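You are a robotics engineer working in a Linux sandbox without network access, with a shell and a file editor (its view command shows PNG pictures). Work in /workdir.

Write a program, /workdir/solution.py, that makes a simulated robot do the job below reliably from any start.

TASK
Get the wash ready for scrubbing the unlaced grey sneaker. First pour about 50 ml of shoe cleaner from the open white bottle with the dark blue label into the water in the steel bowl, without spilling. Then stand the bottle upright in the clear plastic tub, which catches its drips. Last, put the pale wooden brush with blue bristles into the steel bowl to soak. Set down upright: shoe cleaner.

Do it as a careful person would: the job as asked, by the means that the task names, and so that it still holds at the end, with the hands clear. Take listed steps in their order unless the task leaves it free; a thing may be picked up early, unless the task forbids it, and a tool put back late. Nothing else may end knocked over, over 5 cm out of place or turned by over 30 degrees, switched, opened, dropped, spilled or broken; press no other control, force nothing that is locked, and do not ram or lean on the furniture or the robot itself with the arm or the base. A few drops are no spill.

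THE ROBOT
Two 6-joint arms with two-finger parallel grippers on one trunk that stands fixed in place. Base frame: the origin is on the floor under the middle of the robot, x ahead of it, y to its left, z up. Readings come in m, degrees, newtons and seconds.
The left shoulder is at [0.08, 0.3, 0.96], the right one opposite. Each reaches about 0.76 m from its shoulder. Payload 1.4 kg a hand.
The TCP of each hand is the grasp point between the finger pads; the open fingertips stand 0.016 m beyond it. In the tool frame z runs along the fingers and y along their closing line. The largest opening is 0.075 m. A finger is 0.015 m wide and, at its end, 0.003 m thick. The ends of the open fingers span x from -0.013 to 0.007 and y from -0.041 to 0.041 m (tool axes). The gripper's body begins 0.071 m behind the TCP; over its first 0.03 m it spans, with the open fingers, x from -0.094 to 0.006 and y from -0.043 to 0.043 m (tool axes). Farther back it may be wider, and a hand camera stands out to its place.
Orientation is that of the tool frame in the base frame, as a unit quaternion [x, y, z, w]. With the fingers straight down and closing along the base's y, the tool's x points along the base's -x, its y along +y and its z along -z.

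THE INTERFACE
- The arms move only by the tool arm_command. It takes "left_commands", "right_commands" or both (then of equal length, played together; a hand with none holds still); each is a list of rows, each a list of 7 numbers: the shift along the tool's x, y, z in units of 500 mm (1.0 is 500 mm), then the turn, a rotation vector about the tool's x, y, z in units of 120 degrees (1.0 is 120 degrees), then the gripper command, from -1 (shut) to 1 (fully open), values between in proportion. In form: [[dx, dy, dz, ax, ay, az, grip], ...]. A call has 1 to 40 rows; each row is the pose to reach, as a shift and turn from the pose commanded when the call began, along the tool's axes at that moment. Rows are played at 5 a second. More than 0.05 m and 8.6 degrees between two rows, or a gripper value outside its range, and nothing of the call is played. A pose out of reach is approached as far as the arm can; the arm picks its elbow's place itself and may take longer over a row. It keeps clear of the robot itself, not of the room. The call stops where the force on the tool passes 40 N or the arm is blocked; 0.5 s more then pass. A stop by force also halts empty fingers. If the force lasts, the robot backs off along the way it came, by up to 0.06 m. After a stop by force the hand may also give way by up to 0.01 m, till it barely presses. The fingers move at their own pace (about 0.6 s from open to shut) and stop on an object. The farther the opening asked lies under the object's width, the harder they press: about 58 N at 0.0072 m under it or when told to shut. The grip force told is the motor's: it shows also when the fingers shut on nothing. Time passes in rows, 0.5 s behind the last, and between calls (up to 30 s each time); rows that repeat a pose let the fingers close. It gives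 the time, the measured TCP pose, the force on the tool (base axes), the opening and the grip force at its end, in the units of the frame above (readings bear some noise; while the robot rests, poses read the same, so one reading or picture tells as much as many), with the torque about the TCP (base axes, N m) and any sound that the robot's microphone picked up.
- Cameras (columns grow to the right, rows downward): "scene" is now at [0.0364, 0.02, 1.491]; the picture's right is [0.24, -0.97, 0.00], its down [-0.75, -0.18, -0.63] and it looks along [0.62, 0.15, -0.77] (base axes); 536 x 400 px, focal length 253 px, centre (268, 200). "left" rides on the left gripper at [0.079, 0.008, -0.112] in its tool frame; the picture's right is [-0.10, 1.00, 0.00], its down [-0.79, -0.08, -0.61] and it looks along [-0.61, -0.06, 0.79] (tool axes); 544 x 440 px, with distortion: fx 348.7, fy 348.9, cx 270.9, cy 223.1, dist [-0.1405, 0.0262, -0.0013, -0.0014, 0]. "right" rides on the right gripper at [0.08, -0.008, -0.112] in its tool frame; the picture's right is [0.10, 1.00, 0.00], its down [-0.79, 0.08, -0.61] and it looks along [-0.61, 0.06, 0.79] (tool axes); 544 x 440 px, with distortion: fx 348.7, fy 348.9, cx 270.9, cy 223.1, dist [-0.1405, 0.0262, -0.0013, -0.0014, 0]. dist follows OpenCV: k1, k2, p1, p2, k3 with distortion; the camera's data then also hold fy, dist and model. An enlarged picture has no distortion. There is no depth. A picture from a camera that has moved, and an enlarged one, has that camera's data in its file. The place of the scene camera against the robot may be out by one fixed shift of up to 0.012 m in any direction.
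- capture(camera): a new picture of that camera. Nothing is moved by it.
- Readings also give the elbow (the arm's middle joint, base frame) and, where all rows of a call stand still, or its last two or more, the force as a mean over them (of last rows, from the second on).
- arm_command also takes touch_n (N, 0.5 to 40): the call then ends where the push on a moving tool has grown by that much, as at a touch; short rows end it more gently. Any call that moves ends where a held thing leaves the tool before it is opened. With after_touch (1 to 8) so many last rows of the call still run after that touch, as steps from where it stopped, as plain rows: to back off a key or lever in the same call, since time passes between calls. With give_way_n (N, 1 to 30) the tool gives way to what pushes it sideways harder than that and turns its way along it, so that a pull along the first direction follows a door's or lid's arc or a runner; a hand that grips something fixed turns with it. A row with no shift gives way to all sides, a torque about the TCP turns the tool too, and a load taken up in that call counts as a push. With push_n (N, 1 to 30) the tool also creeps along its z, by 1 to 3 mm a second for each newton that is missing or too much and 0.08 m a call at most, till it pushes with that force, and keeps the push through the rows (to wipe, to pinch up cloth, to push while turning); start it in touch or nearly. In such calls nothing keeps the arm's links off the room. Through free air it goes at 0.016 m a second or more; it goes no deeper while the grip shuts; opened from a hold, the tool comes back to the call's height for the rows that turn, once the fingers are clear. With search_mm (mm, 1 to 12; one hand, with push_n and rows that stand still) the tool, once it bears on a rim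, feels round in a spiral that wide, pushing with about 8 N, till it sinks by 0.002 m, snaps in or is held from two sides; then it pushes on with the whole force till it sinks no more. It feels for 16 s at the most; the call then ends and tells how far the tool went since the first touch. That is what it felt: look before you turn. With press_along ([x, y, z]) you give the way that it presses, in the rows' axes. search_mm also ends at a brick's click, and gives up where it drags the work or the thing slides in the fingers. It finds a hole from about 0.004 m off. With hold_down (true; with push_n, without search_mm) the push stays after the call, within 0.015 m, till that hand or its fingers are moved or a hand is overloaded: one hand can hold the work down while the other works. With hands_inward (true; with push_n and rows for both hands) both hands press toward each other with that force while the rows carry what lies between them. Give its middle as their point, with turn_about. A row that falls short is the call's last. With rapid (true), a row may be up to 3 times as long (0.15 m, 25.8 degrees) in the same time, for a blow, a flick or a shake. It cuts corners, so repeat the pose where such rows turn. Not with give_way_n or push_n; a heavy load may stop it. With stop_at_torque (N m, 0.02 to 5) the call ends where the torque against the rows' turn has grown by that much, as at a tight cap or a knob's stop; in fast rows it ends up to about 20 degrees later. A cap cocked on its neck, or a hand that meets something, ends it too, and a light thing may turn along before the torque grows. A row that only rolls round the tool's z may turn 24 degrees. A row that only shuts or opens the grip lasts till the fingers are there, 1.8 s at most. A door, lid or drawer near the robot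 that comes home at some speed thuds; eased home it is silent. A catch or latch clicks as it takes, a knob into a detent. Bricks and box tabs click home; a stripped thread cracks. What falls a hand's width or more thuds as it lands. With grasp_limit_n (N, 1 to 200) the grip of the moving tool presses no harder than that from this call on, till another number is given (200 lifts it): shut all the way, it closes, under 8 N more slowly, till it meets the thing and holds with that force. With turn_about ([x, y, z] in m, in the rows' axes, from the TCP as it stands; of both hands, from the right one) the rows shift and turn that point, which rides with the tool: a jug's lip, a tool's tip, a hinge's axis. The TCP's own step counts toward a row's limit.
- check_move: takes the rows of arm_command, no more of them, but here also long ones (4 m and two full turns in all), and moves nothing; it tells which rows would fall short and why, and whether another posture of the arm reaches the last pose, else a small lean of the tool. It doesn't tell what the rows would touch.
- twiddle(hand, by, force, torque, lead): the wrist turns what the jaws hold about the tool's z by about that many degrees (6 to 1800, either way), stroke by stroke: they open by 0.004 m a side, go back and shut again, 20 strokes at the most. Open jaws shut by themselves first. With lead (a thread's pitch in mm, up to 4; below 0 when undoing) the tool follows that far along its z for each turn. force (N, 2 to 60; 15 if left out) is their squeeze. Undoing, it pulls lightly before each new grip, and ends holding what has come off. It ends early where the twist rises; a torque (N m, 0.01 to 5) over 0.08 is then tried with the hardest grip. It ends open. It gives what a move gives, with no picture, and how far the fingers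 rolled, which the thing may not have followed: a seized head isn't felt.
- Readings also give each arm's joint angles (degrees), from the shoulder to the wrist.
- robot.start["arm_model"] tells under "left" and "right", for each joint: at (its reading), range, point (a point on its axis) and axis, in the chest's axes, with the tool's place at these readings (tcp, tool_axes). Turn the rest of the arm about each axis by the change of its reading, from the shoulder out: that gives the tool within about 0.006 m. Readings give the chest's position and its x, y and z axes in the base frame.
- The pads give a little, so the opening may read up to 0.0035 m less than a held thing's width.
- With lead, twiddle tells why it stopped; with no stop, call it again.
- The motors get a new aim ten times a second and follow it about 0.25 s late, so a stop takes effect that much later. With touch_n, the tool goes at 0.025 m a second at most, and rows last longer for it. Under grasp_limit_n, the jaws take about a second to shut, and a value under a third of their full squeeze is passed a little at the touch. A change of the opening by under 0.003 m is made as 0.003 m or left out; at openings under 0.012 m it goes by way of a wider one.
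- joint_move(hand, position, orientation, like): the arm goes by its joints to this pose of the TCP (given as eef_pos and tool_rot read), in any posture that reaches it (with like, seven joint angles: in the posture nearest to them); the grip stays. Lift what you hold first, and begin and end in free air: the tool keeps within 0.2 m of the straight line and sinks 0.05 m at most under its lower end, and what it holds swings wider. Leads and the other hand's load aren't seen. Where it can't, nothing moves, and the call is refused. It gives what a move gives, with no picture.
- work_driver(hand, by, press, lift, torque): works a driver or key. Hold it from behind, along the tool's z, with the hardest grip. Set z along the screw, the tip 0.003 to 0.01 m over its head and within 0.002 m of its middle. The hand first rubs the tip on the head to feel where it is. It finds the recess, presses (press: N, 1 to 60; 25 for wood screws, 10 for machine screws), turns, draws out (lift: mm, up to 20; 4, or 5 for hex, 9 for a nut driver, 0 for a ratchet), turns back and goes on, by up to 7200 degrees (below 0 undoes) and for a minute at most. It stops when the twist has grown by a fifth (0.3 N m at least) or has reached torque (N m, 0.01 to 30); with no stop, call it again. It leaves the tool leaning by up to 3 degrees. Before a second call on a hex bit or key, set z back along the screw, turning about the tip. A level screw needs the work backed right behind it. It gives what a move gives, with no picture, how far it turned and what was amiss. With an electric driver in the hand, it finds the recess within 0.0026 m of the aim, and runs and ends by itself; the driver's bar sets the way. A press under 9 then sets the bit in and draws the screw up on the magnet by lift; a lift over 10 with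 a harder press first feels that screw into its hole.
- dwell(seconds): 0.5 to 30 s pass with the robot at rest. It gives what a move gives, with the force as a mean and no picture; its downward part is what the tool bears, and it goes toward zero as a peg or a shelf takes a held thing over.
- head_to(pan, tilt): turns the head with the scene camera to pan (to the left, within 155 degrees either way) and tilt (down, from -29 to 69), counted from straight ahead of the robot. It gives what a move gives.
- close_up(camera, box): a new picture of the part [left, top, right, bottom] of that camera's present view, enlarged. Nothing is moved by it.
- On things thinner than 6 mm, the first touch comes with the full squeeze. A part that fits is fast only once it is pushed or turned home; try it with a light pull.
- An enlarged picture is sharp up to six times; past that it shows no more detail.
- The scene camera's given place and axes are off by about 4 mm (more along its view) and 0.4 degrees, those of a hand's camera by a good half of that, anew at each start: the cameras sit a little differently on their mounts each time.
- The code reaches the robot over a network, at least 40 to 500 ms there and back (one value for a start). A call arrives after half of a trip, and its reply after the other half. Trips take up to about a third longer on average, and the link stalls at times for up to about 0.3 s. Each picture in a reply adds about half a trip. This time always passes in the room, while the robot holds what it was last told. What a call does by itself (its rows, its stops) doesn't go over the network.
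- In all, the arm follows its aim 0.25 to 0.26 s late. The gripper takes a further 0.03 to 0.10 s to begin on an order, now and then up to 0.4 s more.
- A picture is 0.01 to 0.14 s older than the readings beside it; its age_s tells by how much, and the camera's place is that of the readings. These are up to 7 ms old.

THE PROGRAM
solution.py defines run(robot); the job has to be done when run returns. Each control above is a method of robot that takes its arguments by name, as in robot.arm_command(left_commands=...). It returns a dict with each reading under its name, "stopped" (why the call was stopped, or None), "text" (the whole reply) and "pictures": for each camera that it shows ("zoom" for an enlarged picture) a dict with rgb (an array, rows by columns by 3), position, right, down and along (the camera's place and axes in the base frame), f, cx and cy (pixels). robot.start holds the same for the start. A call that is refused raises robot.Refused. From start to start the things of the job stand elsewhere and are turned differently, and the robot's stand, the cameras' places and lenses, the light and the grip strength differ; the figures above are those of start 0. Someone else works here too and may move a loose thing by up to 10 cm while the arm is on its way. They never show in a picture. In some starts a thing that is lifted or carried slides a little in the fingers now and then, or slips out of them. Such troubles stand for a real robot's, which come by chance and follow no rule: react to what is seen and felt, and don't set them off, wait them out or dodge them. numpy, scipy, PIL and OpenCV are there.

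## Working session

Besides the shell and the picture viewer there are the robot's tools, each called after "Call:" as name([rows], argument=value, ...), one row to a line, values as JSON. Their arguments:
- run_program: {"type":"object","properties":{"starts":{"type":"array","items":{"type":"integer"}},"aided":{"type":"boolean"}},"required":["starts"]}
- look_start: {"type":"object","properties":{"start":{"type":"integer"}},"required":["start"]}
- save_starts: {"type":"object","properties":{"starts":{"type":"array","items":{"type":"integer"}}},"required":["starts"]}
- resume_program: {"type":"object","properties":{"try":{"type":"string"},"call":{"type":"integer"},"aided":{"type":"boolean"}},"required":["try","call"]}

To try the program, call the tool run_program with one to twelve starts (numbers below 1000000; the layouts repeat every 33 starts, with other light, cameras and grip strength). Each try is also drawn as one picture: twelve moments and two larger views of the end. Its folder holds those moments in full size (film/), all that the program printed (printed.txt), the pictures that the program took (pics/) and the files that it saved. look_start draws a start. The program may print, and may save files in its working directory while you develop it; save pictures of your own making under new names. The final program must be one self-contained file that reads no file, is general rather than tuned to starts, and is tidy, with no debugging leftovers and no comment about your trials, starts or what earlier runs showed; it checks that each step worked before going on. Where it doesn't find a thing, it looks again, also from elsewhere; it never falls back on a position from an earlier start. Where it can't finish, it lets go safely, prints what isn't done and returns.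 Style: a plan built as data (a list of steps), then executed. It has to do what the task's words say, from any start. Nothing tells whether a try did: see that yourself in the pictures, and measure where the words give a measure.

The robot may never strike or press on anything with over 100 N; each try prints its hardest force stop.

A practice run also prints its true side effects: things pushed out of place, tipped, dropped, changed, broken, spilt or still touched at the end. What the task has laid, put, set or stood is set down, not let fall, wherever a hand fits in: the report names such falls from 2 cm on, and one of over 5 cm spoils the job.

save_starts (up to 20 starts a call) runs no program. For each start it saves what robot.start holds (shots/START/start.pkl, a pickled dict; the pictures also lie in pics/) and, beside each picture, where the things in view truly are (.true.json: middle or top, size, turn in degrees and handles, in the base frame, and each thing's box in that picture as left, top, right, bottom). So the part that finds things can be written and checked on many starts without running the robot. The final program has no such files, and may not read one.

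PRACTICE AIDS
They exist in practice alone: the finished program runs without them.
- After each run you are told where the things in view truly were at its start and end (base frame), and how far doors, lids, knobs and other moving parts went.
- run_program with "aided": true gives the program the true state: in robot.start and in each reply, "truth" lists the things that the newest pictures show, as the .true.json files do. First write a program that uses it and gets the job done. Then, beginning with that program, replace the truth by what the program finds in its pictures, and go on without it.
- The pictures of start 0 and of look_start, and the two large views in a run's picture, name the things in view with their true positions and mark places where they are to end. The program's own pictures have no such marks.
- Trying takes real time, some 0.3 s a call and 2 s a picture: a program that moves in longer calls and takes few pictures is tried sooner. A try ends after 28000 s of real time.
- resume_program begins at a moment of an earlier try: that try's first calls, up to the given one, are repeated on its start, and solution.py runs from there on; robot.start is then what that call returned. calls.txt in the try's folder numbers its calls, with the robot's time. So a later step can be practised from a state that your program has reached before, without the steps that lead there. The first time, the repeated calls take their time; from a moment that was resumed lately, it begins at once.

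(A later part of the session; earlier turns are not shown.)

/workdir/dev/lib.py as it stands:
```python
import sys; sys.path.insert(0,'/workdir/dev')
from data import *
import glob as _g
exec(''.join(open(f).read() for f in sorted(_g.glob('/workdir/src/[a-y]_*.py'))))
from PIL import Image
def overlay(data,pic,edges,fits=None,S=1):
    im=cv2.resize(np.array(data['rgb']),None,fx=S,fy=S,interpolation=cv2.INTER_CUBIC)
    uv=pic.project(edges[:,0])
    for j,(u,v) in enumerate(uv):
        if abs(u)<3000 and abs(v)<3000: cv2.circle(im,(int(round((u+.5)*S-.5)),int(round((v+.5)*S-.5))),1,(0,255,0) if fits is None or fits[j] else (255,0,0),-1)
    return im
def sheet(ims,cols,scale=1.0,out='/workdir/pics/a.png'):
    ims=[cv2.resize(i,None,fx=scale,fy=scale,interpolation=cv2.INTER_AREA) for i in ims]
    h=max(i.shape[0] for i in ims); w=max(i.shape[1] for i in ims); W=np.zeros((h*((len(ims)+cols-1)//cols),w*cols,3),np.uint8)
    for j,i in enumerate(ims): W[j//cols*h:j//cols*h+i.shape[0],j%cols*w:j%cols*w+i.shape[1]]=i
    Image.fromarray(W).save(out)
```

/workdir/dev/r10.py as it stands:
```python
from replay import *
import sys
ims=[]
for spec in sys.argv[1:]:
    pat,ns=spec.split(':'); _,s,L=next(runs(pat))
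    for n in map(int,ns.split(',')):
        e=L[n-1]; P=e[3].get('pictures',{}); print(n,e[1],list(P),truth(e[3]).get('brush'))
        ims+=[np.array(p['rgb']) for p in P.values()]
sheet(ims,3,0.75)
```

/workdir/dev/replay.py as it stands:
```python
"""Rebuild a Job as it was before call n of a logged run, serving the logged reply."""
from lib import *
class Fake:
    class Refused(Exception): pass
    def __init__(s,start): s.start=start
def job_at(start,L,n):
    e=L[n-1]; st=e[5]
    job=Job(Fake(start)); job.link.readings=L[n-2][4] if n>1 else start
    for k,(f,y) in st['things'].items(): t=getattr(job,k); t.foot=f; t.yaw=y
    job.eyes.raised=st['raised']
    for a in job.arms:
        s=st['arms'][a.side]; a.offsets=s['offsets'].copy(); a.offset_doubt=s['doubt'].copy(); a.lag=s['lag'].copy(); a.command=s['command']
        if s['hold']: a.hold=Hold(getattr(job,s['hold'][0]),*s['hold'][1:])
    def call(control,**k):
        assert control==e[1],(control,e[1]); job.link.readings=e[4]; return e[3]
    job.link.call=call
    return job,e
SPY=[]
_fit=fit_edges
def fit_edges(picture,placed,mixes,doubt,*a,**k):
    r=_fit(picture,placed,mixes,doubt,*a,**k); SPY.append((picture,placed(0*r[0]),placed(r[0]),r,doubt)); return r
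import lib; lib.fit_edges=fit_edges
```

```bash
cd /workdir; for d in runs/01[5-9]_*; do echo "$d: $(grep ' dip ' $d/notes.txt | sed 's/.*dip //' | tr '\n' ';')"; done; cat runs/019_start26/notes.txt | sed -n 1,200p | cut -c1-220
```

```text
runs/015_start1: 
runs/015_start20: 55.0 -0.0;60.0 -0.1;65.0 -0.3;70.0 -0.1;75.0 0.1;80.0 0.3;85.0 -0.1;90.0 1.3;95.0 20.3;95.5 34.3;96.3 49.3;
runs/015_start4: 55.0 0.5;60.0 -0.2;65.0 0.2;70.0 0.1;75.0 -0.9;80.0 -0.5;85.0 -0.7;90.0 0.1;95.0 20.2;95.4 36.8;96.1 49.5;
runs/016_start4: 
runs/017_start1: 
runs/017_start4: 
runs/018_start1: 
runs/018_start31: 
runs/018_start4: 
runs/019_start1: 55.0 0.3;60.0 -0.5;65.0 -0.2;70.0 0.6;75.0 0.1;80.0 -0.1;85.0 0.0;90.0 3.7;92.8 16.1;93.8 30.0;94.6 44.2;93.6 49.8;
runs/019_start12: 55.0 0.2;60.0 0.8;65.0 0.7;70.0 0.1;75.0 0.1;80.0 -0.6;85.0 -0.3;90.0 2.1;95.0 28.8;95.3 45.8;93.7 46.4;96.3 63.1;
runs/019_start26: 55.0 0.0;60.0 -0.0;65.0 0.9;70.0 1.0;75.0 1.6;80.0 1.2;85.0 1.4;90.0 4.5;92.8 15.4;93.9 28.7;94.8 42.8;94.3 52.5;
runs/019_start27: 55.0 0.0;60.0 0.4;65.0 0.9;70.0 -0.4;75.0 0.4;80.0 -0.5;85.0 -0.1;90.0 1.9;95.0 26.7;95.3 40.3;95.7 54.4;
runs/019_start31: 55.0 -0.1;60.0 -1.0;65.0 -0.5;70.0 -0.8;75.0 -0.9;80.0 -0.4;85.0 -0.6;90.0 2.5;95.0 28.3;95.3 45.5;93.8 44.8;96.2 62.6;
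runs/019_start4: 55.0 -0.5;60.0 0.9;65.0 0.8;70.0 0.4;75.0 -0.0;80.0 -0.5;85.0 -0.1;90.0 1.6;95.0 23.3;95.4 39.3;95.8 52.3;
runs/019_start6: 55.0 -0.6;60.0 -0.6;65.0 -1.0;70.0 -0.9;75.0 -0.4;80.0 -0.5;85.0 0.1;90.0 1.4;95.0 26.8;95.3 45.6;93.9 46.6;96.5 63.9;
runs/019_start9: 55.0 -0.3;60.0 0.2;65.0 0.0;70.0 0.5;75.0 0.3;80.0 0.7;85.0 0.5;90.0 2.1;95.0 23.1;95.4 38.1;96.1 52.7;
[11 13s] survey changed [('shoe cleaner bottle', array([0.7398, 0.0487, 0.75  ])), ('steel bowl', array([0.5677, 0.2209, 0.75  ])), ('plastic tub', array([ 0.7546, -0.221 ,  0.75  ])), ('brush', array([0.5673, 0.001 , 0.
[13 24s] sight True right shoe cleaner bottle offs [-0.1  0.9  0.8  2.3 -1.4  1.8] [ 1. -0.  2.] tcp-foot [-192.  -95.  204.]
[14 28s] == done measure
[16 35s] sight True left shoe cleaner bottle offs [-0.8  0.2  0.4  0.8 -1.   2.3] [-7.  7. -0.] tcp-foot [-163.   67.  206.]
[17 38s] == done measure
[20 46s]  move left err [1. 0. 4.] rot [-0.2 -0.3 -0. ] 
[21 48s] sight True left shoe cleaner bottle offs [-0.5  0.1  0.4  0.6 -0.9  2.6] [-7.  9. -0.] tcp-foot [-60.  20. 204.]
[22 50s]  move left err [-0. -1.  2.] rot [-0.2  0.2 -0. ] 
[23 52s]  move left err [-1. -2.  4.] rot [-0.3 -0.2 -0. ] 
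[24 54s] sight True left shoe cleaner bottle offs [-0.7  0.2  0.4  0.7 -0.9  2.4] [-8.  8.  0.] tcp-foot [  1.  -1. 183.]
[25 56s]  move left err [-0. -0.  1.] rot [-0.   0.   0.1] 
[26 59s]  grip left 0.0 0.0238 57.8
[27 61s]  move left err [  2.  -1. -13.] rot [ 0.4  0.4 -0.1] bottle foot [174.6   0.1  45.7] pitch 15.9 w 0.0238 load 2.20 tilt 1.1 true tilt 1 est-true [ 1. -3. -2.]
[27 61s] == done take
[28 65s]  move left err [-1.  0. -3.] rot [ 0.4  0.5 -0. ] bottle foot [174.6   0.1  45.7] pitch 15.9 w 0.0232 load 2.30 tilt 0.7 true tilt 2 est-true [ 1. -4.  1.]
[29 67s]  move left err [1. 0. 0.] rot [-0.1 -0.3  0. ] bottle foot [174.6   0.1  45.7] pitch 15.9 w 0.0232 load 2.26 tilt 0.4 true tilt 3 est-true [ 1. -3.  1.]
[30 69s]  move left err [-0.  1.  3.] rot [-0.  -0.2  0.1] bottle foot [174.6   0.1  45.7] pitch 15.9 w 0.0232 load 2.26 tilt 0.2 true tilt 3 est-true [ 1. -2.  1.]
[31 72s]  unload err [0. 1. 8.] rot [-0.1 -0.5  0.1] bottle foot [174.6   0.1  45.7] pitch 15.9 w 0.0232 load 0.00 tilt 0.5 true tilt 2 est-true [ 2. -3.  3.]
[31 74s] TRUTH moved bottle [0.691, -0.034, 0.845] [0.694, -0.035, 0.844] -166.0 0
[32 74s]  grip left 0.075 0.075 0.1
[33 79s]  move left err [1. 1. 4.] rot [-0.1 -0.6 -0.1] 
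[35 87s] == done shift
[41 102s]  move right err [-1. -1.  2.] rot [-0.1  0.   0.1] 
[42 105s] sight True right shoe cleaner bottle offs [-0.5  1.   0.3  3.  -1.8  1.1] [3. 2. 0.] tcp-foot [-56. -27. 134.]
[43 110s]  move right err [ 0. -1.  2.] rot [ 0.2 -0.5  0. ] 
[44 113s] sight True right shoe cleaner bottle offs [-0.6  1.2  0.3  2.9 -1.8  1. ] [1. 2. 0.] tcp-foot [ -1.  -3. 110.]
[45 116s]  grip right 0.0 0.0599 58.0
[46 119s] STOP stopped in row 8 (right hand): the held thing left the tool; the commanded pose is now the measured one
[46 119s] move raised the right arm was stopped: stopped in row 8 (right hand): the held thing left the tool; the commanded pose is now the measured one
[46 119s] take raised the right arm was stopped: stopped in row 8 (right hand): the held thing left the tool; the commanded pose is now the measured one
[46 119s] Trouble while trying to take the bottle: the right arm was stopped: stopped in row 8 (right hand): the held thing left the tool; the commanded pose is now the measured one.
[48 123s]  grip right 0.075 0.0747 0.0
[49 127s]  move right err [ 1.  0. -4.] rot [-0.2  0.3 -0.2] 
[52 136s] survey changed [('shoe cleaner bottle', array([ 0.6907, -0.0205,  0.75  ]))]
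[52 136s] == done shift
[58 150s]  move right err [ 1. -0.  1.] rot [ 0.  -0.   0.1] 
[59 154s] sight True right shoe cleaner bottle offs [-0.6  1.2  0.3  2.9 -1.7  1.1] [1. 2. 0.] tcp-foot [-53. -37. 135.]
[60 159s]  move right err [1. 0. 2.] rot [ 0.  -0.3  0.2] 
[61 162s] sight True right shoe cleaner bottle offs [-0.6  1.2  0.2  2.9 -1.8  1.1] [0. 2. 1.] tcp-foot [ -1.  -0. 110.]
[62 165s]  grip right 0.0 0.0595 58.4
[63 167s]  move right err [ 1.  0. -1.] rot [ 0.2 -0.3 -0.1] bottle foot [101.9   0.1  41. ] pitch 21.7 w 0.0595 load 2.16 tilt 0.2 true tilt 0 est-true [ 1. -2. -2.]
[63 167s] == done take
[64 169s] held bottle foot [101.9   1.4  40.9] pitch 21.7 w 0.0595 load 2.16 tilt 0.2 true tilt 0 est-true [ 0. -1. -1.]
[65 170s] watch bottle foot [101.9   1.4  40.9] pitch 21.7 w 0.0595 load 2.16 tilt 0.2 true tilt 0 est-true [ 1. -2. -1.]
[66 178s]  move right err [-1. -0.  3.] rot [ 0.3 -0.2  0.1] bottle foot [101.9   1.4  40.9] pitch 21.7 w 0.0595 load 2.10 tilt 0.4 true tilt 1 est-true [3. 0. 0.]
[68 181s] held bottle foot [101.9   0.8  40.8] pitch 21.7 w 0.0595 load 2.10 tilt 0.3 true tilt 1 est-true [3. 0. 0.]
[69 183s] watch bottle foot [101.9   0.8  40.8] pitch 21.7 w 0.0595 load 2.10 tilt 0.1 true tilt 1 est-true [ 4. -2. -2.]
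[70 190s]  move right err [-1.  1.  5.] rot [ 0.4  0.1 -0. ] bottle foot [101.9   0.8  40.8] pitch 21.7 w 0.0595 load 2.27 tilt 48.9 true tilt 49 est-true [-6. -2. -5.]
[77 204s] dip 55.0 0.0
[79 209s] dip 60.0 -0.0
[81 215s] dip 65.0 0.9
[83 221s] dip 70.0 1.0
[85 227s] dip 75.0 1.6
[87 233s] dip 80.0 1.2
[89 247s] dip 85.0 1.4
[95 297s] dip 90.0 4.5
[101 330s] dip 92.8 15.4
[107 398s] dip 93.9 28.7
[113 508s] dip 94.8 42.8
[119 548s] dip 94.3 52.5
[121 570s]  move right err [3. 2. 4.] rot [ 0.4 -1.  -0.1] bottle foot [101.9   0.8  40.8] pitch 21.7 w 0.0587 load 2.27 tilt 1.1 true tilt 5 est-true [ 8.  1. -2.]
[121 570s] == done pour
[122 574s] held bottle foot [102.3   2.2  40.3] pitch 24.4 w 0.0587 load 2.27 tilt 3.8 true tilt 5 est-true [ 3. -1. -3.]
[123 576s] watch bottle foot [102.3   2.2  40.3] pitch 24.4 w 0.0587 load 2.27 tilt 3.7 true tilt 5 est-true [ 5. -2. -3.]
[124 588s]  move right err [  0.  -1. -11.] rot [-0.2  0.5  0. ] bottle foot [102.3   2.2  40.3] pitch 24.4 w 0.0578 load 2.29 tilt 0.6 true tilt 4 est-true [10. -6. -4.]
[126 592s] held bottle foot [100.7  -0.2  42.5] pitch 28.6 w 0.0578 load 2.29 tilt 3.7 true tilt 4 est-true [ 6. -8. -3.]
[127 594s] watch bottle foot [100.7  -0.2  42.5] pitch 28.6 w 0.0578 load 2.29 tilt 3.4 true tilt 4 est-true [ 6. -3. -6.]
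[127 594s] stand_in_tub raised the hand cannot reach the plastic tub
[127 594s] Trouble while trying to stand the bottle in the tub: the hand cannot reach the plastic tub.
[128 596s] == done shift
[128 596s] == done take
[128 596s] == done pour
[129 598s] held bottle foot [100.3  -0.2  42.5] pitch 28.7 w 0.0578 load 2.29 tilt 3.4 true tilt 4 est-true [ 6. -4. -6.]
[130 600s] watch bottle foot [100.3  -0.2  42.5] pitch 28.7 w 0.0578 load 2.29 tilt 3.5 true tilt 4 est-true [ 6. -3. -6.]
[130 600s] stand_in_tub raised the hand cannot reach the plastic tub
[130 600s] Trouble while trying to stand the bottle in the tub: the hand cannot reach the plastic tub.
[131 602s] == done shift
[131 602s] == done take
[131 602s] == done pour
[132 604s] held bottle foot [100.   -0.2  42.5] pitch 28.7 w 0.0578 load 2.29 tilt 3.6 true tilt 4 est-true [ 6. -3. -6.]
[133 605s] watch bottle foot [100.   -0.2  42.5] pitch 28.7 w 0.0578 load 2.29 tilt 3.6 true tilt 4 est-true [ 5. -3. -5.]
[133 605s] stand_in_tub raised the hand cannot reach the plastic tub
[133 605s] Trouble while trying to stand the bottle in the tub: the hand cannot reach the plastic tub.
[134 607s] == done shift
[134 607s] == done take
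[134 607s] == done pour
[135 609s] held bottle foot [99.6  0.2 42.4] pitch 28.8 w 0.0578 load 2.29 tilt 3.6 true tilt 4 est-true [ 5. -3. -5.]
[136 611s] watch bottle foot [99.6  0.2 42.4] pitch 28.8 w 0.0578 load 2.29 tilt 3.6 true tilt 4 est-true [ 5. -3. -5.]
[136 611s] stand_in_tub raised the hand cannot reach the plastic tub
[136 611s] Trouble while trying to stand the bottle in the tub: the hand cannot reach the plastic tub.
[137 613s] == done shift
[137 613s] == done take
[137 613s] == done pour
[138 615s] held bottle foot [99.3  0.2 42.3] pitch 28.8 w 0.0578 load 2.29 tilt 3.6 true tilt 4 est-true [ 5. -3. -5.]
[139 617s] watch bottle foot [99.3  0.2 42.3] pitch 28.8 w 0.0578 load 2.29 tilt 3.6 true tilt 4 est-true [ 4. -3. -5.]
[139 617s] stand_in_tub raised the hand cannot reach the plastic tub
[139 617s] Trouble while trying to stand the bottle in the tub: the hand cannot reach the plastic tub.
[140 619s] == done shift
[140 619s] == done take
[140 619s] == done pour
[141 621s] held bottle foot [99.   0.2 42.4] pitch 28.8 w 0.0578 load 2.29 tilt 3.6 true tilt 4 est-true [ 5. -3. -5.]
[142 623s] watch bottle foot [99.   0.2 42.4] pitch 28.8 w 0.0578 load 2.29 tilt 3.6 true tilt 4 est-true [ 4. -3. -5.]
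[142 623s] stand_in_tub raised the hand cannot reach the plastic tub
[142 623s] Trouble while trying to stand the bottle in the tub: the hand cannot reach the plastic tub.
[143 625s] == done shift
[143 625s] == done take
[143 625s] == done pour
[144 626s] held bottle foot [99.6  0.4 41.5] pitch 28.7 w 0.0578 load 2.29 tilt 3.5 true tilt 4 est-true [ 3. -3. -5.]
[145 628s] watch bottle foot [99.6  0.4 41.5] pitch 28.7 w 0.0578 load 2.29 tilt 3.7 true tilt 4 est-true [ 3. -2. -3.]
[145 628s] stand_in_tub raised the hand cannot reach the plastic tub
[145 628s] Trouble while trying to stand the bottle in the tub: the hand cannot reach the plastic tub.
[146 629s] == done shift
[146 629s] == done take
[146 629s] == done pour
[147 631s] held bottle foot [100.5   0.7  40.2] pitch 28.6 w 0.0578 load 2.29 tilt 3.6 true tilt 4 est-true [ 1. -2. -3.]
[148 633s] watch bottle foot [100.5   0.7  40.2] pitch 28.6 w 0.0578 load 2.29 tilt 3.7 true tilt 4 est-true [ 2. -2. -1.]
[148 633s] stand_in_tub raised the hand cannot reach the plastic tub
[148 633s] Trouble while trying to stand the bottle in the tub: the hand cannot reach the plastic tub.
[149 634s] == done shift
[149 634s] == done take
[149 634s] == done pour
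[150 637s] held bottle foot [100.4   0.6  39.9] pitch 28.6 w 0.0578 load 2.29 tilt 3.6 true tilt 4 est-true [ 2. -2. -1.]
[151 639s] watch bottle foot [100.4   0.6  39.9] pitch 28.6 w 0.0578 load 2.29 tilt 3.6 true tilt 4 est-true [ 2. -2. -2.]
[151 639s] stand_in_tub raised the hand cannot reach the plastic tub
[151 639s] Trouble while trying to stand the bottle in the tub: the hand cannot reach the plastic tub.
[152 640s] == done shift
[152 640s] == done take
[152 640s] == done pour
[153 642s] held bottle foot [100.1   0.6  39.7] pitch 28.6 w 0.0578 load 2.29 tilt 3.6 true tilt 4 est-true [ 2. -2. -1.]
[154 643s] watch bottle foot [100.1   0.6  39.7] pitch 28.6 w 0.0578 load 2.29 tilt 3.5 true tilt 4 est-true [ 1. -2. -1.]
[154 643s] stand_in_tub raised the hand cannot reach the plastic tub
[154 643s] Trouble while trying to stand the bottle in the tub: the hand cannot reach the plastic tub.
[155 645s] == done shift
[155 645s] == done take
[155 645s] == done pour
[156 647s] held bottle foot [99.9  0.6 39.6] pitch 28.6 w 0.0578 load 2.29 tilt 3.5 true tilt 4 est-true [ 2. -2. -1.]
[157 649s] watch bottle foot [99.9  0.6 39.6] pitch 28.6 w 0.0578 load 2.29 tilt 3.5 true tilt 4 est-true [ 2. -2. -1.]
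[157 649s] stand_in_tub raised the hand cannot reach the plastic tub
[157 649s] Trouble while trying to stand the bottle in the tub: the hand cannot reach the plastic tub.
[158 657s]  move right err [1. 1. 6.] rot [ 0.1 -0.7 -0.1] bottle foot [99.9  0.6 39.6] pitch 28.6 w 0.0568 load 2.29 tilt 0.7 true tilt 2 est-true [ 5. -0.  2.]
[159 660s]  move right err [-0.  1.  4.] rot [ 0.  -0.1 -0. ] bottle foot [99.9  0.6 39.6] pitch 28.6 w 0.0568 load 2.28 tilt 0.1 true tilt 2 est-true [ 5. -0.  3.]
[160 663s]  move right err [1. 0. 1.] rot [ 0.1 -0.2 -0. ] bottle foot [99.9  0.6 39.6] pitch 28.6 w 0.0568 load 2.28 tilt 0.2 true tilt 2 est-true [ 5. -1.  3.]
[161 669s]  move right err [ 1. -1.  3.] rot [ 0.1 -0.4 -0.1] bottle foot [99.9  0.6 39.6] pitch 28.6 w 0.0568 load 2.28 tilt 0.5 true tilt 2 est-true [ 4. -2.  2.]
[162 672s]  unload err [ 2. -1.  8.] rot [ 0.4 -1.  -0.2] bottle foot [99.9  0.6 39.6] pitch 28.6 w 0.0568 load 0.00 tilt 1.0 true tilt 1 est-true [ 6. -1.  3.]
[163 676s]  grip right 0.075 0.0749 0.1
[164 685s]  move right err [-3. -1. -7.] rot [-0.4  1.1 -0.2] 
[165 697s] Not done: stand the bottle in the tub; bring the brush within reach; take the brush; put the brush into the bowl.grep: runs/016_start4/notes.txt: No such file or directory
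grep: runs/017_start1/notes.txt: No such file or directory
grep: runs/017_start4/notes.txt: No such file or directory
```

```bash
cd /workdir/dev; python p1.py; sed -n '/^\[13[3-9] /,$p' ../runs/019_start31/notes.txt | cut -c1-230
```

```text
 0 R0.748 body - neck l p20 l0 gap 36 short -4 | pour sw-0 z0.935 gap 13 tub True | brush l p60 l0 gap 20 soak p60 z0.812 gap 27 1.1s
 1 R0.842 body - neck l p11 l0 gap 8 short 6 | pour sw0 z0.935 gap 13 tub True | brush l p76 l10 gap 12 soak p76 z0.812 gap 23 4.9s
 2 R0.715 body r p22 l0 gap 29 | pour sw-0 z0.935 gap 13 tub True | brush l p80 l0 gap 19 soak p80 z0.812 gap 26 0.8s
 3 R0.698 body r p22 l0 gap 50 | pour sw0 z0.935 gap 13 tub True | brush l p60 l0 gap 20 soak p60 z0.812 gap 27 0.8s
 4 R0.786 body - neck l p13 l0 gap 15 short 0 | pour sw0 z0.935 gap 13 tub True | brush l p60 l0 gap 20 soak p60 z0.812 gap 27 1.5s
 5 R0.732 body r p22 l0 gap 47 | pour sw0 z0.935 gap 13 tub True | brush l p60 l0 gap 20 soak p60 z0.812 gap 27 0.8s
 6 R0.749 body r p12 l0 gap 35 | pour sw0 z0.947 gap 11 tub True | brush l p49 l10 gap 14 soak p58 z0.812 gap 17 5.5s
 7 R0.756 body - neck r p7 l0 gap 45 short -4 | pour sw0 z0.935 gap 13 tub True | brush l p80 l0 gap 19 soak p70 z0.812 gap 27 1.4s
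 8 R0.734 body r p17 l0 gap 28 | pour sw0 z0.947 gap 16 tub True | brush l p90 l0 gap 17 soak p90 z0.812 gap 25 1.1s
 9 R0.754 body - neck l p28 l0 gap 52 short -4 | pour sw0 z0.935 gap 13 tub True | brush l p60 l0 gap 20 soak p60 z0.812 gap 27 1.1s
10 R0.688 body r p22 l0 gap 24 | pour sw0 z0.935 gap 13 tub True | brush l p60 l0 gap 20 soak p60 z0.812 gap 27 0.8s
11 R0.707 body r p22 l0 gap 32 | pour sw0 z0.935 gap 13 tub True | brush l p70 l0 gap 19 soak p70 z0.812 gap 27 0.7s
12 R0.769 body - neck r p-5 l0 gap 21 short -2 | pour sw0 z0.935 gap 13 tub True | brush r p60 l0 gap 20 soak p50 z0.812 gap 21 1.5s
13 R0.828 body - neck l p28 l0 gap 54 short -4 | pour sw0 z0.935 gap 13 tub True | brush l p60 l0 gap 20 soak p60 z0.812 gap 27 1.1s
14 R0.811 body - neck l p20 l0 gap 30 short -4 | pour sw0 z0.935 gap 13 tub True | brush l p60 l0 gap 20 soak p60 z0.812 gap 27 1.3s
15 R0.772 body - neck l p28 l0 gap 59 short -4 | pour sw0 z0.935 gap 13 tub True | brush l p60 l0 gap 20 soak p60 z0.812 gap 27 1.2s
16 R0.711 body r p22 l0 gap 27 | pour sw0 z0.935 gap 13 tub True | brush l p60 l0 gap 20 soak p60 z0.812 gap 27 0.7s
17 R0.748 body r p12 l0 gap 37 | pour sw0 z0.947 gap 11 tub True | brush l p60 l0 gap 20 soak p60 z0.812 gap 27 1.1s
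18 R0.712 body r p22 l0 gap 18 | pour sw0 z0.935 gap 13 tub True | brush l p59 l10 gap 13 soak p59 z0.812 gap 18 1.9s
19 R0.702 body r p22 l0 gap 28 | pour sw0 z0.935 gap 13 tub True | brush l p60 l0 gap 20 soak p60 z0.812 gap 27 0.7s
20 R0.679 body r p22 l0 gap 18 | pour sw0 z0.935 gap 13 tub True | brush l p40 l0 gap 22 soak p50 z0.812 gap 23 0.7s
21 R0.688 body r p22 l0 gap 24 | pour sw0 z0.935 gap 13 tub True | brush l p60 l0 gap 20 soak p60 z0.812 gap 27 0.8s
22 R0.666 body r p22 l0 gap 26 | pour sw0 z0.935 gap 13 tub True | brush l p60 l0 gap 20 soak p60 z0.812 gap 27 0.8s
23 R0.709 body r p22 l0 gap 24 | pour sw0 z0.935 gap 13 tub True | brush l p60 l0 gap 20 soak p60 z0.812 gap 27 1.2s
24 R0.779 body - neck l p28 l0 gap 53 short -4 | pour sw0 z0.935 gap 13 tub True | brush l p60 l0 gap 20 soak p60 z0.812 gap 27 1.2s
25 R0.763 body - neck l p13 l0 gap 24 short -4 | pour sw0 z0.935 gap 13 tub True | brush l p80 l0 gap 19 soak p80 z0.812 gap 26 1.3s
26 R0.770 body - neck l p13 l0 gap 25 short -4 | pour sw0 z0.935 gap 13 tub True | brush l p54 l-20 gap 7 soak p63 z0.812 gap 14 7.4s
27 R0.746 body r p12 l0 gap 11 | pour sw0 z0.947 gap 11 tub True | brush l p62 l20 gap 6 soak p62 z0.812 gap 13 3.2s
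28 R0.777 body - neck l p20 l0 gap 33 short -4 | pour sw0 z0.935 gap 13 tub True | brush l p60 l0 gap 20 soak p60 z0.812 gap 27 1.1s
29 R0.763 body - neck l p28 l0 gap 64 short -4 | pour sw0 z0.935 gap 13 tub True | brush l p60 l0 gap 20 soak p60 z0.812 gap 27 1.1s
30 R0.749 body r p12 l0 gap 30 | pour sw0 z0.947 gap 11 tub True | brush r p60 l0 gap 20 soak p50 z0.812 gap 21 1.2s
31 R0.782 body - neck l p9 l0 gap 11 short 7 | pour sw-0 z0.935 gap 13 tub True | brush r p49 l-10 gap 14 soak p39 z0.812 gap 8 6.7s
32 R0.683 body r p22 l0 gap 41 | pour sw0 z0.935 gap 13 tub True | brush l p60 l0 gap 20 soak p60 z0.812 gap 27 0.7s
[133 573s]  move right err [-3. -0. -6.] rot [-0.1  0.5 -0. ] 
[134 576s] sight True right brush offs [-0.1  0.   0.2 -0.8  0.7 -0.9] [5. 4. 3.] tcp-foot [ -9. -49.  83.]
[135 579s]  move right err [-1.  0.  4.] rot [ 0.1 -0.1  0.1] 
[136 581s]  move right err [-1. -1.  2.] rot [0.1 0.1 0. ] 
[137 585s]  move right err [-1. -1. -3.] rot [0.  0.1 0.1] 
[138 587s] sight True right brush offs [-0.1 -0.1  0.2 -0.7  1.2 -0.8] [5. 3. 3.] tcp-foot [-2. -3. 33.]
[139 589s]  move right err [-2. -2. -3.] rot [-0.2  0.1 -0.2] 
[139 592s] TRUTH moved brush [0.587, -0.139, 0.772] [0.583, -0.14, 0.774] 105.0 2
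[140 592s]  grip right 0.0 0.0412 58.1
[141 595s]  move right err [1. 0. 5.] rot [ 0.1 -0.5 -0.1] brush foot [22.   6.  28.3] pitch 50.2 w 0.0412 load 0.42 tilt 0.5 true tilt 3 est-true [ 2.  2. -2.]
[141 595s] == done take
[142 597s] held brush foot [20.2  6.8 26.7] pitch 50.1 w 0.0412 load 0.42 tilt 0.5 true tilt 3 est-true [ 1.  2. -0.]
[143 598s] watch brush foot [20.2  6.8 26.7] pitch 50.1 w 0.0412 load 0.42 tilt 0.5 true tilt 3 est-true [ 1.  0. -0.]
[144 608s]  move right err [-1.  1.  3.] rot [-0.1  0.3  0.3] brush foot [20.2  6.8 26.7] pitch 50.1 w 0.0412 load 0.62 tilt 9.8 true tilt 10 est-true [ 9. -1.  4.]
[146 611s] held brush foot [20.2  7.3 26. ] pitch 50.1 w 0.0412 load 0.62 tilt 9.8 true tilt 10 est-true [ 9. -1.  4.]
[147 612s] watch brush foot [20.2  7.3 26. ] pitch 50.1 w 0.0412 load 0.62 tilt 9.8 true tilt 10 est-true [ 9. -1.  4.]
[148 630s]  move right err [2. 3. 1.] rot [ 0.3 -0.3 -0. ] brush foot [20.2  7.3 26. ] pitch 50.1 w 0.042 load 0.62 tilt 10.5 true tilt 10 est-true [9. 1. 3.]
[148 654s] TRUTH moved brush [0.574, 0.116, 0.799] [0.578, 0.131, 0.8] 24.0 36
[149 654s]  grip right 0.075 0.0744 0.1
[149 734s] TRUTH moved bowl [0.578, 0.113, 0.794] [0.572, 0.11, 0.793] -48.0 0
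[149 734s] TRUTH moved brush [0.578, 0.131, 0.8] [0.587, 0.115, 0.8] 164.0 87
[150 734s]  move right err [-1.  1. -7.] rot [-0.1  0.5  0.2] 
[150 894s] TRUTH moved bowl [0.572, 0.11, 0.793] [0.555, 0.126, 0.793] -35.0 0
[150 894s] TRUTH moved brush [0.587, 0.115, 0.8] [0.564, 0.118, 0.808] -88.0 93
[151 900s] TRUTH moved bowl [0.555, 0.126, 0.793] [0.558, 0.129, 0.793] -35.0 0
[151 900s] TRUTH moved brush [0.564, 0.118, 0.808] [0.579, 0.146, 0.82] -79.0 120
[152 910s] TRUTH moved brush [0.579, 0.146, 0.82] [0.552, 0.133, 0.803] -97.0 84
[153 922s] TRUTH moved bowl [0.559, 0.13, 0.793] [0.558, 0.127, 0.793] -32.0 0
[153 922s] TRUTH moved brush [0.552, 0.133, 0.803] [0.566, 0.133, 0.803] -120.0 138
[154 931s] TRUTH moved bowl [0.558, 0.127, 0.793] [0.559, 0.13, 0.793] -34.0 0
[154 931s] TRUTH moved brush [0.566, 0.133, 0.803] [0.552, 0.137, 0.817] -147.0 118
[155 939s] TRUTH moved brush [0.552, 0.137, 0.817] [0.559, 0.151, 0.802] 172.0 31
[156 939s] survey changed [('steel bowl', array([0.5665, 0.1333, 0.75  ])), ('brush', None)]
[156 950s] TRUTH moved brush [0.559, 0.151, 0.802] [0.561, 0.119, 0.801] 178.0 133
[157 950s] == done soak
[157 950s] Done: about 63 ml poured, the bottle is in the tub, the brush is in the bowl.
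```

```bash
cd /workdir; sed -n '/^\[12[0-9] /,/^\[176 /p' runs/019_start6/notes.txt | cut -c1-200; sed -n 125,180p runs/019_start6/calls.txt | cut -c1-120
```

```text
[120 501s] sight True left brush offs [-0.8  1.4  0.8  3.2  0.3 -0.6] [9. 1. 3.] tcp-foot [-4. 46. 88.]
[121 507s]  move left err [-1. -2.  2.] rot [-0.1 -0.1 -0.4] 
[122 511s] sight True left brush offs [-0.8  0.7  1.2  4.7 -0.  -0.3] [10.  8.  5.] tcp-foot [-4.  8. 44.]
[123 515s]  move left err [-1.  1. -5.] rot [ 0.1  0.3 -0.1] 
[124 517s]  move left err [-1. -0. -4.] rot [ 0.1 -0.  -0.1] 
[125 518s]  move left err [-0.  0. -1.] rot [-0.1 -0.1 -0. ] 
[126 521s]  grip left 0.0 0.0418 53.1
[127 524s]  move left err [-4.  3. -2.] rot [0.5 0.6 0.1] brush foot [23.2 -6.4 27.7] pitch 49.9 w 0.0418 load 0.69 tilt 0.8 true tilt 2 est-true [-4. -0. -3.]
[127 524s] == done take
[128 526s] held brush foot [21.7 -4.4 24.9] pitch 50.9 w 0.0418 load 0.69 tilt 0.6 true tilt 2 est-true [-2.  1.  1.]
[129 527s] watch brush foot [21.7 -4.4 24.9] pitch 50.9 w 0.0418 load 0.69 tilt 0.8 true tilt 2 est-true [-2. -0.  1.]
[130 531s] STOP stopped in row 6 (left hand): the held thing left the tool; the commanded pose is now the measured one
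[130 531s] move raised the left arm was stopped: stopped in row 6 (left hand): the held thing left the tool; the commanded pose is now the measured one
[130 531s] soak raised the left arm was stopped: stopped in row 6 (left hand): the held thing left the tool; the commanded pose is now the measured one
[130 531s] Trouble while trying to put the brush into the bowl: the left arm was stopped: stopped in row 6 (left hand): the held thing left the tool; the commanded pose is now the measured one.
[132 534s]  grip left 0.075 0.075 0.0
[133 539s]  move left err [ 0.  2. -4.] rot [0.4 0.8 0.2] 
[138 550s] survey changed [('brush', None)]
[175 625s] Trouble while trying to put the brush into the bowl: the brush is not to be seen.
[179 631s] survey changed [('brush', None)]
[216 707s] Trouble while trying to put the brush into the bowl: the brush is not to be seen.
[220 710s] survey changed [('brush', None)]
[257 789s] Trouble while trying to put the brush into the bowl: the brush is not to be seen.
[261 793s] survey changed [('brush', None)]
[298 876s] Trouble while trying to put the brush into the bowl: the brush is not to be seen.
[302 880s] survey changed [('brush', None)]
[339 963s] Trouble while trying to put the brush into the bowl: the brush is not to be seen.
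[343 968s] survey changed [('brush', None)]
[380 1043s] Trouble while trying to put the brush into the bowl: the brush is not to be seen.
[384 1047s] survey changed [('brush', None)]
[421 1132s] Trouble while trying to put the brush into the bowl: the brush is not to be seen.
[425 1136s] survey changed [('brush', None)]
[462 1213s] Trouble while trying to put the brush into the bowl: the brush is not to be seen.
[466 1217s] survey changed [('brush', None)]
[503 1291s] Trouble while trying to put the brush into the bowl: the brush is not to be seen.
[507 1295s] survey changed [('brush', None)]
[544 1369s] Trouble while trying to put the brush into the bowl: the brush is not to be seen.
[544 1369s] Not done: put the brush into the bowl.
125 271.5 s arm_command
126 273.5 s arm_command
127 275.6 s arm_command
128 275.9 s capture
129 276.5 s close_up
130 279.2 s arm_command
131 280.1 s joint_move
132 282.3 s arm_command
133 286.8 s arm_command
134 293.8 s arm_command
135 294.0 s close_up
136 294.6 s close_up
137 295.0 s close_up
138 295.4 s close_up
139 295.8 s close_up
140 300.6 s arm_command
141 300.9 s capture
142 305.5 s arm_command
143 306.1 s close_up
144 306.4 s close_up
145 306.9 s close_up
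146 313.2 s arm_command
147 313.4 s capture
148 319.3 s arm_command
149 319.7 s close_up
150 320.1 s close_up
151 320.5 s close_up
152 324.4 s arm_command
153 324.6 s capture
154 328.5 s arm_command
155 328.9 s close_up
156 329.2 s close_up
157 329.6 s close_up
158 334.2 s arm_command
159 334.4 s capture
160 338.8 s arm_command
161 339.2 s close_up
162 339.7 s close_up
163 340.1 s close_up
164 344.0 s arm_command
165 344.3 s capture
166 348.2 s arm_command
167 348.6 s close_up
168 349.0 s close_up
169 349.4 s close_up
170 355.4 s arm_command
171 355.6 s capture
172 361.1 s arm_command
173 361.5 s close_up
174 361.9 s close_up
175 362.3 s close_up
176 362.6 s close_up
177 363.4 s close_up
178 363.8 s close_up
179 364.2 s close_up
180 364.5 s close_up
```

```bash
cd /workdir; for s in 019_start1 019_start4 019_start9 019_start12 019_start27 015_start20; do echo == $s; tac runs/$s/notes.txt | sed '/watch brush/q' | tac | cut -c1-170; done
```

```text
== 019_start1
[157 617s] watch brush foot [ 3.8 -6.4 30.8] pitch 81.6 w 0.0418 load 0.56 tilt 0.7 true tilt 1 est-true [ 2.  1. -1.]
[158 619s]  move left err [0. 0. 2.] rot [-0.2 -0.3  0. ] brush foot [ 3.8 -6.4 30.8] pitch 81.6 w 0.0418 load 0.58 tilt 0.3 true tilt 0 est-true [ 2.  1. -0.]
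[159 631s]  move left err [0. 1. 1.] rot [-0.  -0.1 -0.2] brush foot [ 3.8 -6.4 30.8] pitch 81.6 w 0.0421 load 0.58 tilt 0.1 true tilt 0 est-true [-1.  1. -2.]
[159 635s] TRUTH moved brush [0.578, 0.187, 0.803] [0.575, 0.183, 0.801] 142.0 67
[160 635s]  grip left 0.075 0.0749 0.1
[161 639s]  move left err [ 1. -0.  1.] rot [ 0.  -0.2 -0.2] 
[166 653s] survey changed [('brush', None)]
[167 654s] == done soak
[167 654s] Done: about 50 ml poured, the bottle is in the tub, the brush is in the bowl.
== 019_start4
[125 419s] watch brush foot [18.1 -0.6 31.8] pitch 59.9 w 0.0401 load 0.56 tilt 0.4 true tilt 1 est-true [ 1.  0. -2.]
[126 492s]  move left err [ 1. -1.  2.] rot [-0.1 -0.5  0. ] brush foot [18.1 -0.6 31.8] pitch 59.9 w 0.0403 load 0.56 tilt 0.5 true tilt 1 est-true [ 0. -1. -3.]
[126 496s] TRUTH moved brush [0.568, 0.136, 0.806] [0.569, 0.139, 0.801] 160.0 67
[127 496s]  grip left 0.075 0.075 0.1
[128 504s]  move left err [1. 1. 1.] rot [-0.  -0.3  0. ] 
[133 515s] survey changed [('brush', None)]
[134 515s] == done soak
[134 515s] Done: about 52 ml poured, the bottle is in the tub, the brush is in the bowl.
== 019_start9
[130 582s] watch brush foot [17.4  3.1 35.4] pitch 64.3 w 0.04 load 0.61 tilt 3.1 true tilt 2 est-true [ 3.  1. -4.]
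[131 592s]  move left err [ 2. -2.  1.] rot [-0.  -0.4 -0.2] brush foot [17.4  3.1 35.4] pitch 64.3 w 0.0404 load 0.61 tilt 0.4 true tilt 1 est-true [ 2. -0. -3.]
[131 596s] TRUTH moved brush [0.454, 0.242, 0.804] [0.454, 0.246, 0.801] 173.0 67
[132 596s]  grip left 0.075 0.075 0.2
[133 602s]  move left err [ 0. -1.  1.] rot [-0.1 -0.3 -0.4] 
[138 613s] survey changed [('brush', None)]
[139 614s] == done soak
[139 614s] Done: about 53 ml poured, the bottle is in the tub, the brush is in the bowl.
== 019_start12
[127 537s] watch brush foot [15.7 -0.2 29.8] pitch 60.4 w 0.0401 load 0.64 tilt 8.9 true tilt 9 est-true [1. 1. 0.]
[128 540s]  move right err [0. 2. 0.] rot [ 0.2 -0.3  0.1] brush foot [15.7 -0.2 29.8] pitch 60.4 w 0.0401 load 0.60 tilt 10.3 true tilt 10 est-true [1. 2. 1.]
[129 550s]  move right err [1. 2. 9.] rot [ 0.4 -0.5  0.1] brush foot [15.7 -0.2 29.8] pitch 60.4 w 0.0403 load 0.60 tilt 10.6 true tilt 10 est-true [1. 2. 1.]
[129 555s] TRUTH moved brush [0.527, 0.116, 0.809] [0.535, 0.118, 0.802] 43.0 67
[130 555s]  grip right 0.075 0.075 0.1
[131 559s]  move right err [-0.  2.  7.] rot [ 0.4 -0.5  0.1] 
[136 571s] survey changed [('brush', None)]
[137 572s] == done soak
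[137 572s] Done: about 63 ml poured, the bottle is in the tub, the brush is in the bowl.
== 019_start27
[114 397s] watch brush foot [ 12.6 -11.5  32.9] pitch 70.0 w 0.0435 load 0.60 tilt 0.3 true tilt 1 est-true [ 2.  4. -3.]
[115 467s]  move left err [ 1. -1.  4.] rot [-0.2 -0.6 -0.1] brush foot [ 12.6 -11.5  32.9] pitch 70.0 w 0.0437 load 0.60 tilt 0.6 true tilt 1 est-true [-0.  4. -3.]
[115 471s] TRUTH moved brush [0.489, 0.221, 0.807] [0.49, 0.225, 0.801] 170.0 68
[116 471s]  grip left 0.075 0.0747 0.0
[117 478s]  move left err [ 1. -1.  2.] rot [-0.1 -0.2 -0. ] 
[122 491s] survey changed [('brush', None)]
[123 493s] == done soak
[123 493s] Done: about 54 ml poured, the bottle is in the tub, the brush is in the bowl.
== 015_start20
[123 586s] watch brush foot [28.7  1.6 25.4] pitch 44.0 w 0.0403 load 0.50 tilt 0.3 true tilt 0 est-true [ 3. -0. -1.]
[124 597s]  move left err [ 2. -2.  4.] rot [-0.1 -0.4 -0.1] brush foot [28.7  1.6 25.4] pitch 44.0 w 0.0403 load 0.50 tilt 0.5 true tilt 0 est-true [ 0. -0. -1.]
[124 602s] TRUTH moved brush [0.503, 0.116, 0.805] [0.502, 0.113, 0.801] -22.0 68
[125 602s]  grip left 0.075 0.0749 0.1
[126 606s]  move left err [0. 0. 0.] rot [ 0.1 -0.1 -0. ] 
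[131 619s] survey changed [('brush', None)]
[132 620s] == done soak
[132 620s] Done: about 49 ml poured, the bottle is in the tub, the brush is in the bowl.
```

```bash
cd /workdir/dev; cat data.py; python r10.py 019_start6:135,136,137,141,147,153
```

```text
import pickle,glob,numpy as np
np.set_printoptions(precision=3,suppress=True,linewidth=200)
NAMES=dict(bottle='shoe cleaner bottle',bowl='steel bowl',tub='plastic tub',brush='wooden block brush',shoe='unlaced sneaker')
def runs(pat):
    for d in sorted(glob.glob('/workdir/runs/'+pat),key=lambda d:(d.split('_start')[0],int(d.split('start')[-1]))):
        try: s,L=pickle.load(open(d+'/log.pkl','rb'))
        except FileNotFoundError: continue
        yield int(d.split('start')[-1]),s,L
def truth(r):
    t={x['name']:x for x in r.get('truth',[])}
    return {k:t[n] for k,n in NAMES.items() if n in t}
135 close_up ['zoom'] {'name': 'wooden block brush', 'centre': [0.558, -0.08, 0.77], 'size': [0.098, 0.041, 0.044], 'yaw': 63.0, 'tilt': 85, 'foot_top_z': [0.748, 0.792]}
136 close_up ['zoom'] {'name': 'wooden block brush', 'centre': [0.558, -0.08, 0.77], 'size': [0.098, 0.041, 0.044], 'yaw': 63.0, 'tilt': 85, 'foot_top_z': [0.748, 0.792]}
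137 close_up ['zoom'] {'name': 'wooden block brush', 'centre': [0.558, -0.08, 0.77], 'size': [0.098, 0.041, 0.044], 'yaw': 63.0, 'tilt': 85, 'foot_top_z': [0.748, 0.792]}
141 capture ['left'] {'name': 'wooden block brush', 'centre': [0.558, -0.08, 0.77], 'size': [0.098, 0.041, 0.044], 'yaw': 63.0, 'tilt': 85, 'foot_top_z': [0.748, 0.792]}
147 capture ['left'] {'name': 'wooden block brush', 'centre': [0.558, -0.08, 0.77], 'size': [0.098, 0.041, 0.044], 'yaw': 63.0, 'tilt': 85, 'foot_top_z': [0.748, 0.792]}
153 capture ['left'] {'name': 'wooden block brush', 'centre': [0.558, -0.08, 0.77], 'size': [0.098, 0.041, 0.044], 'yaw': 63.0, 'tilt': 85, 'foot_top_z': [0.748, 0.792]}
```

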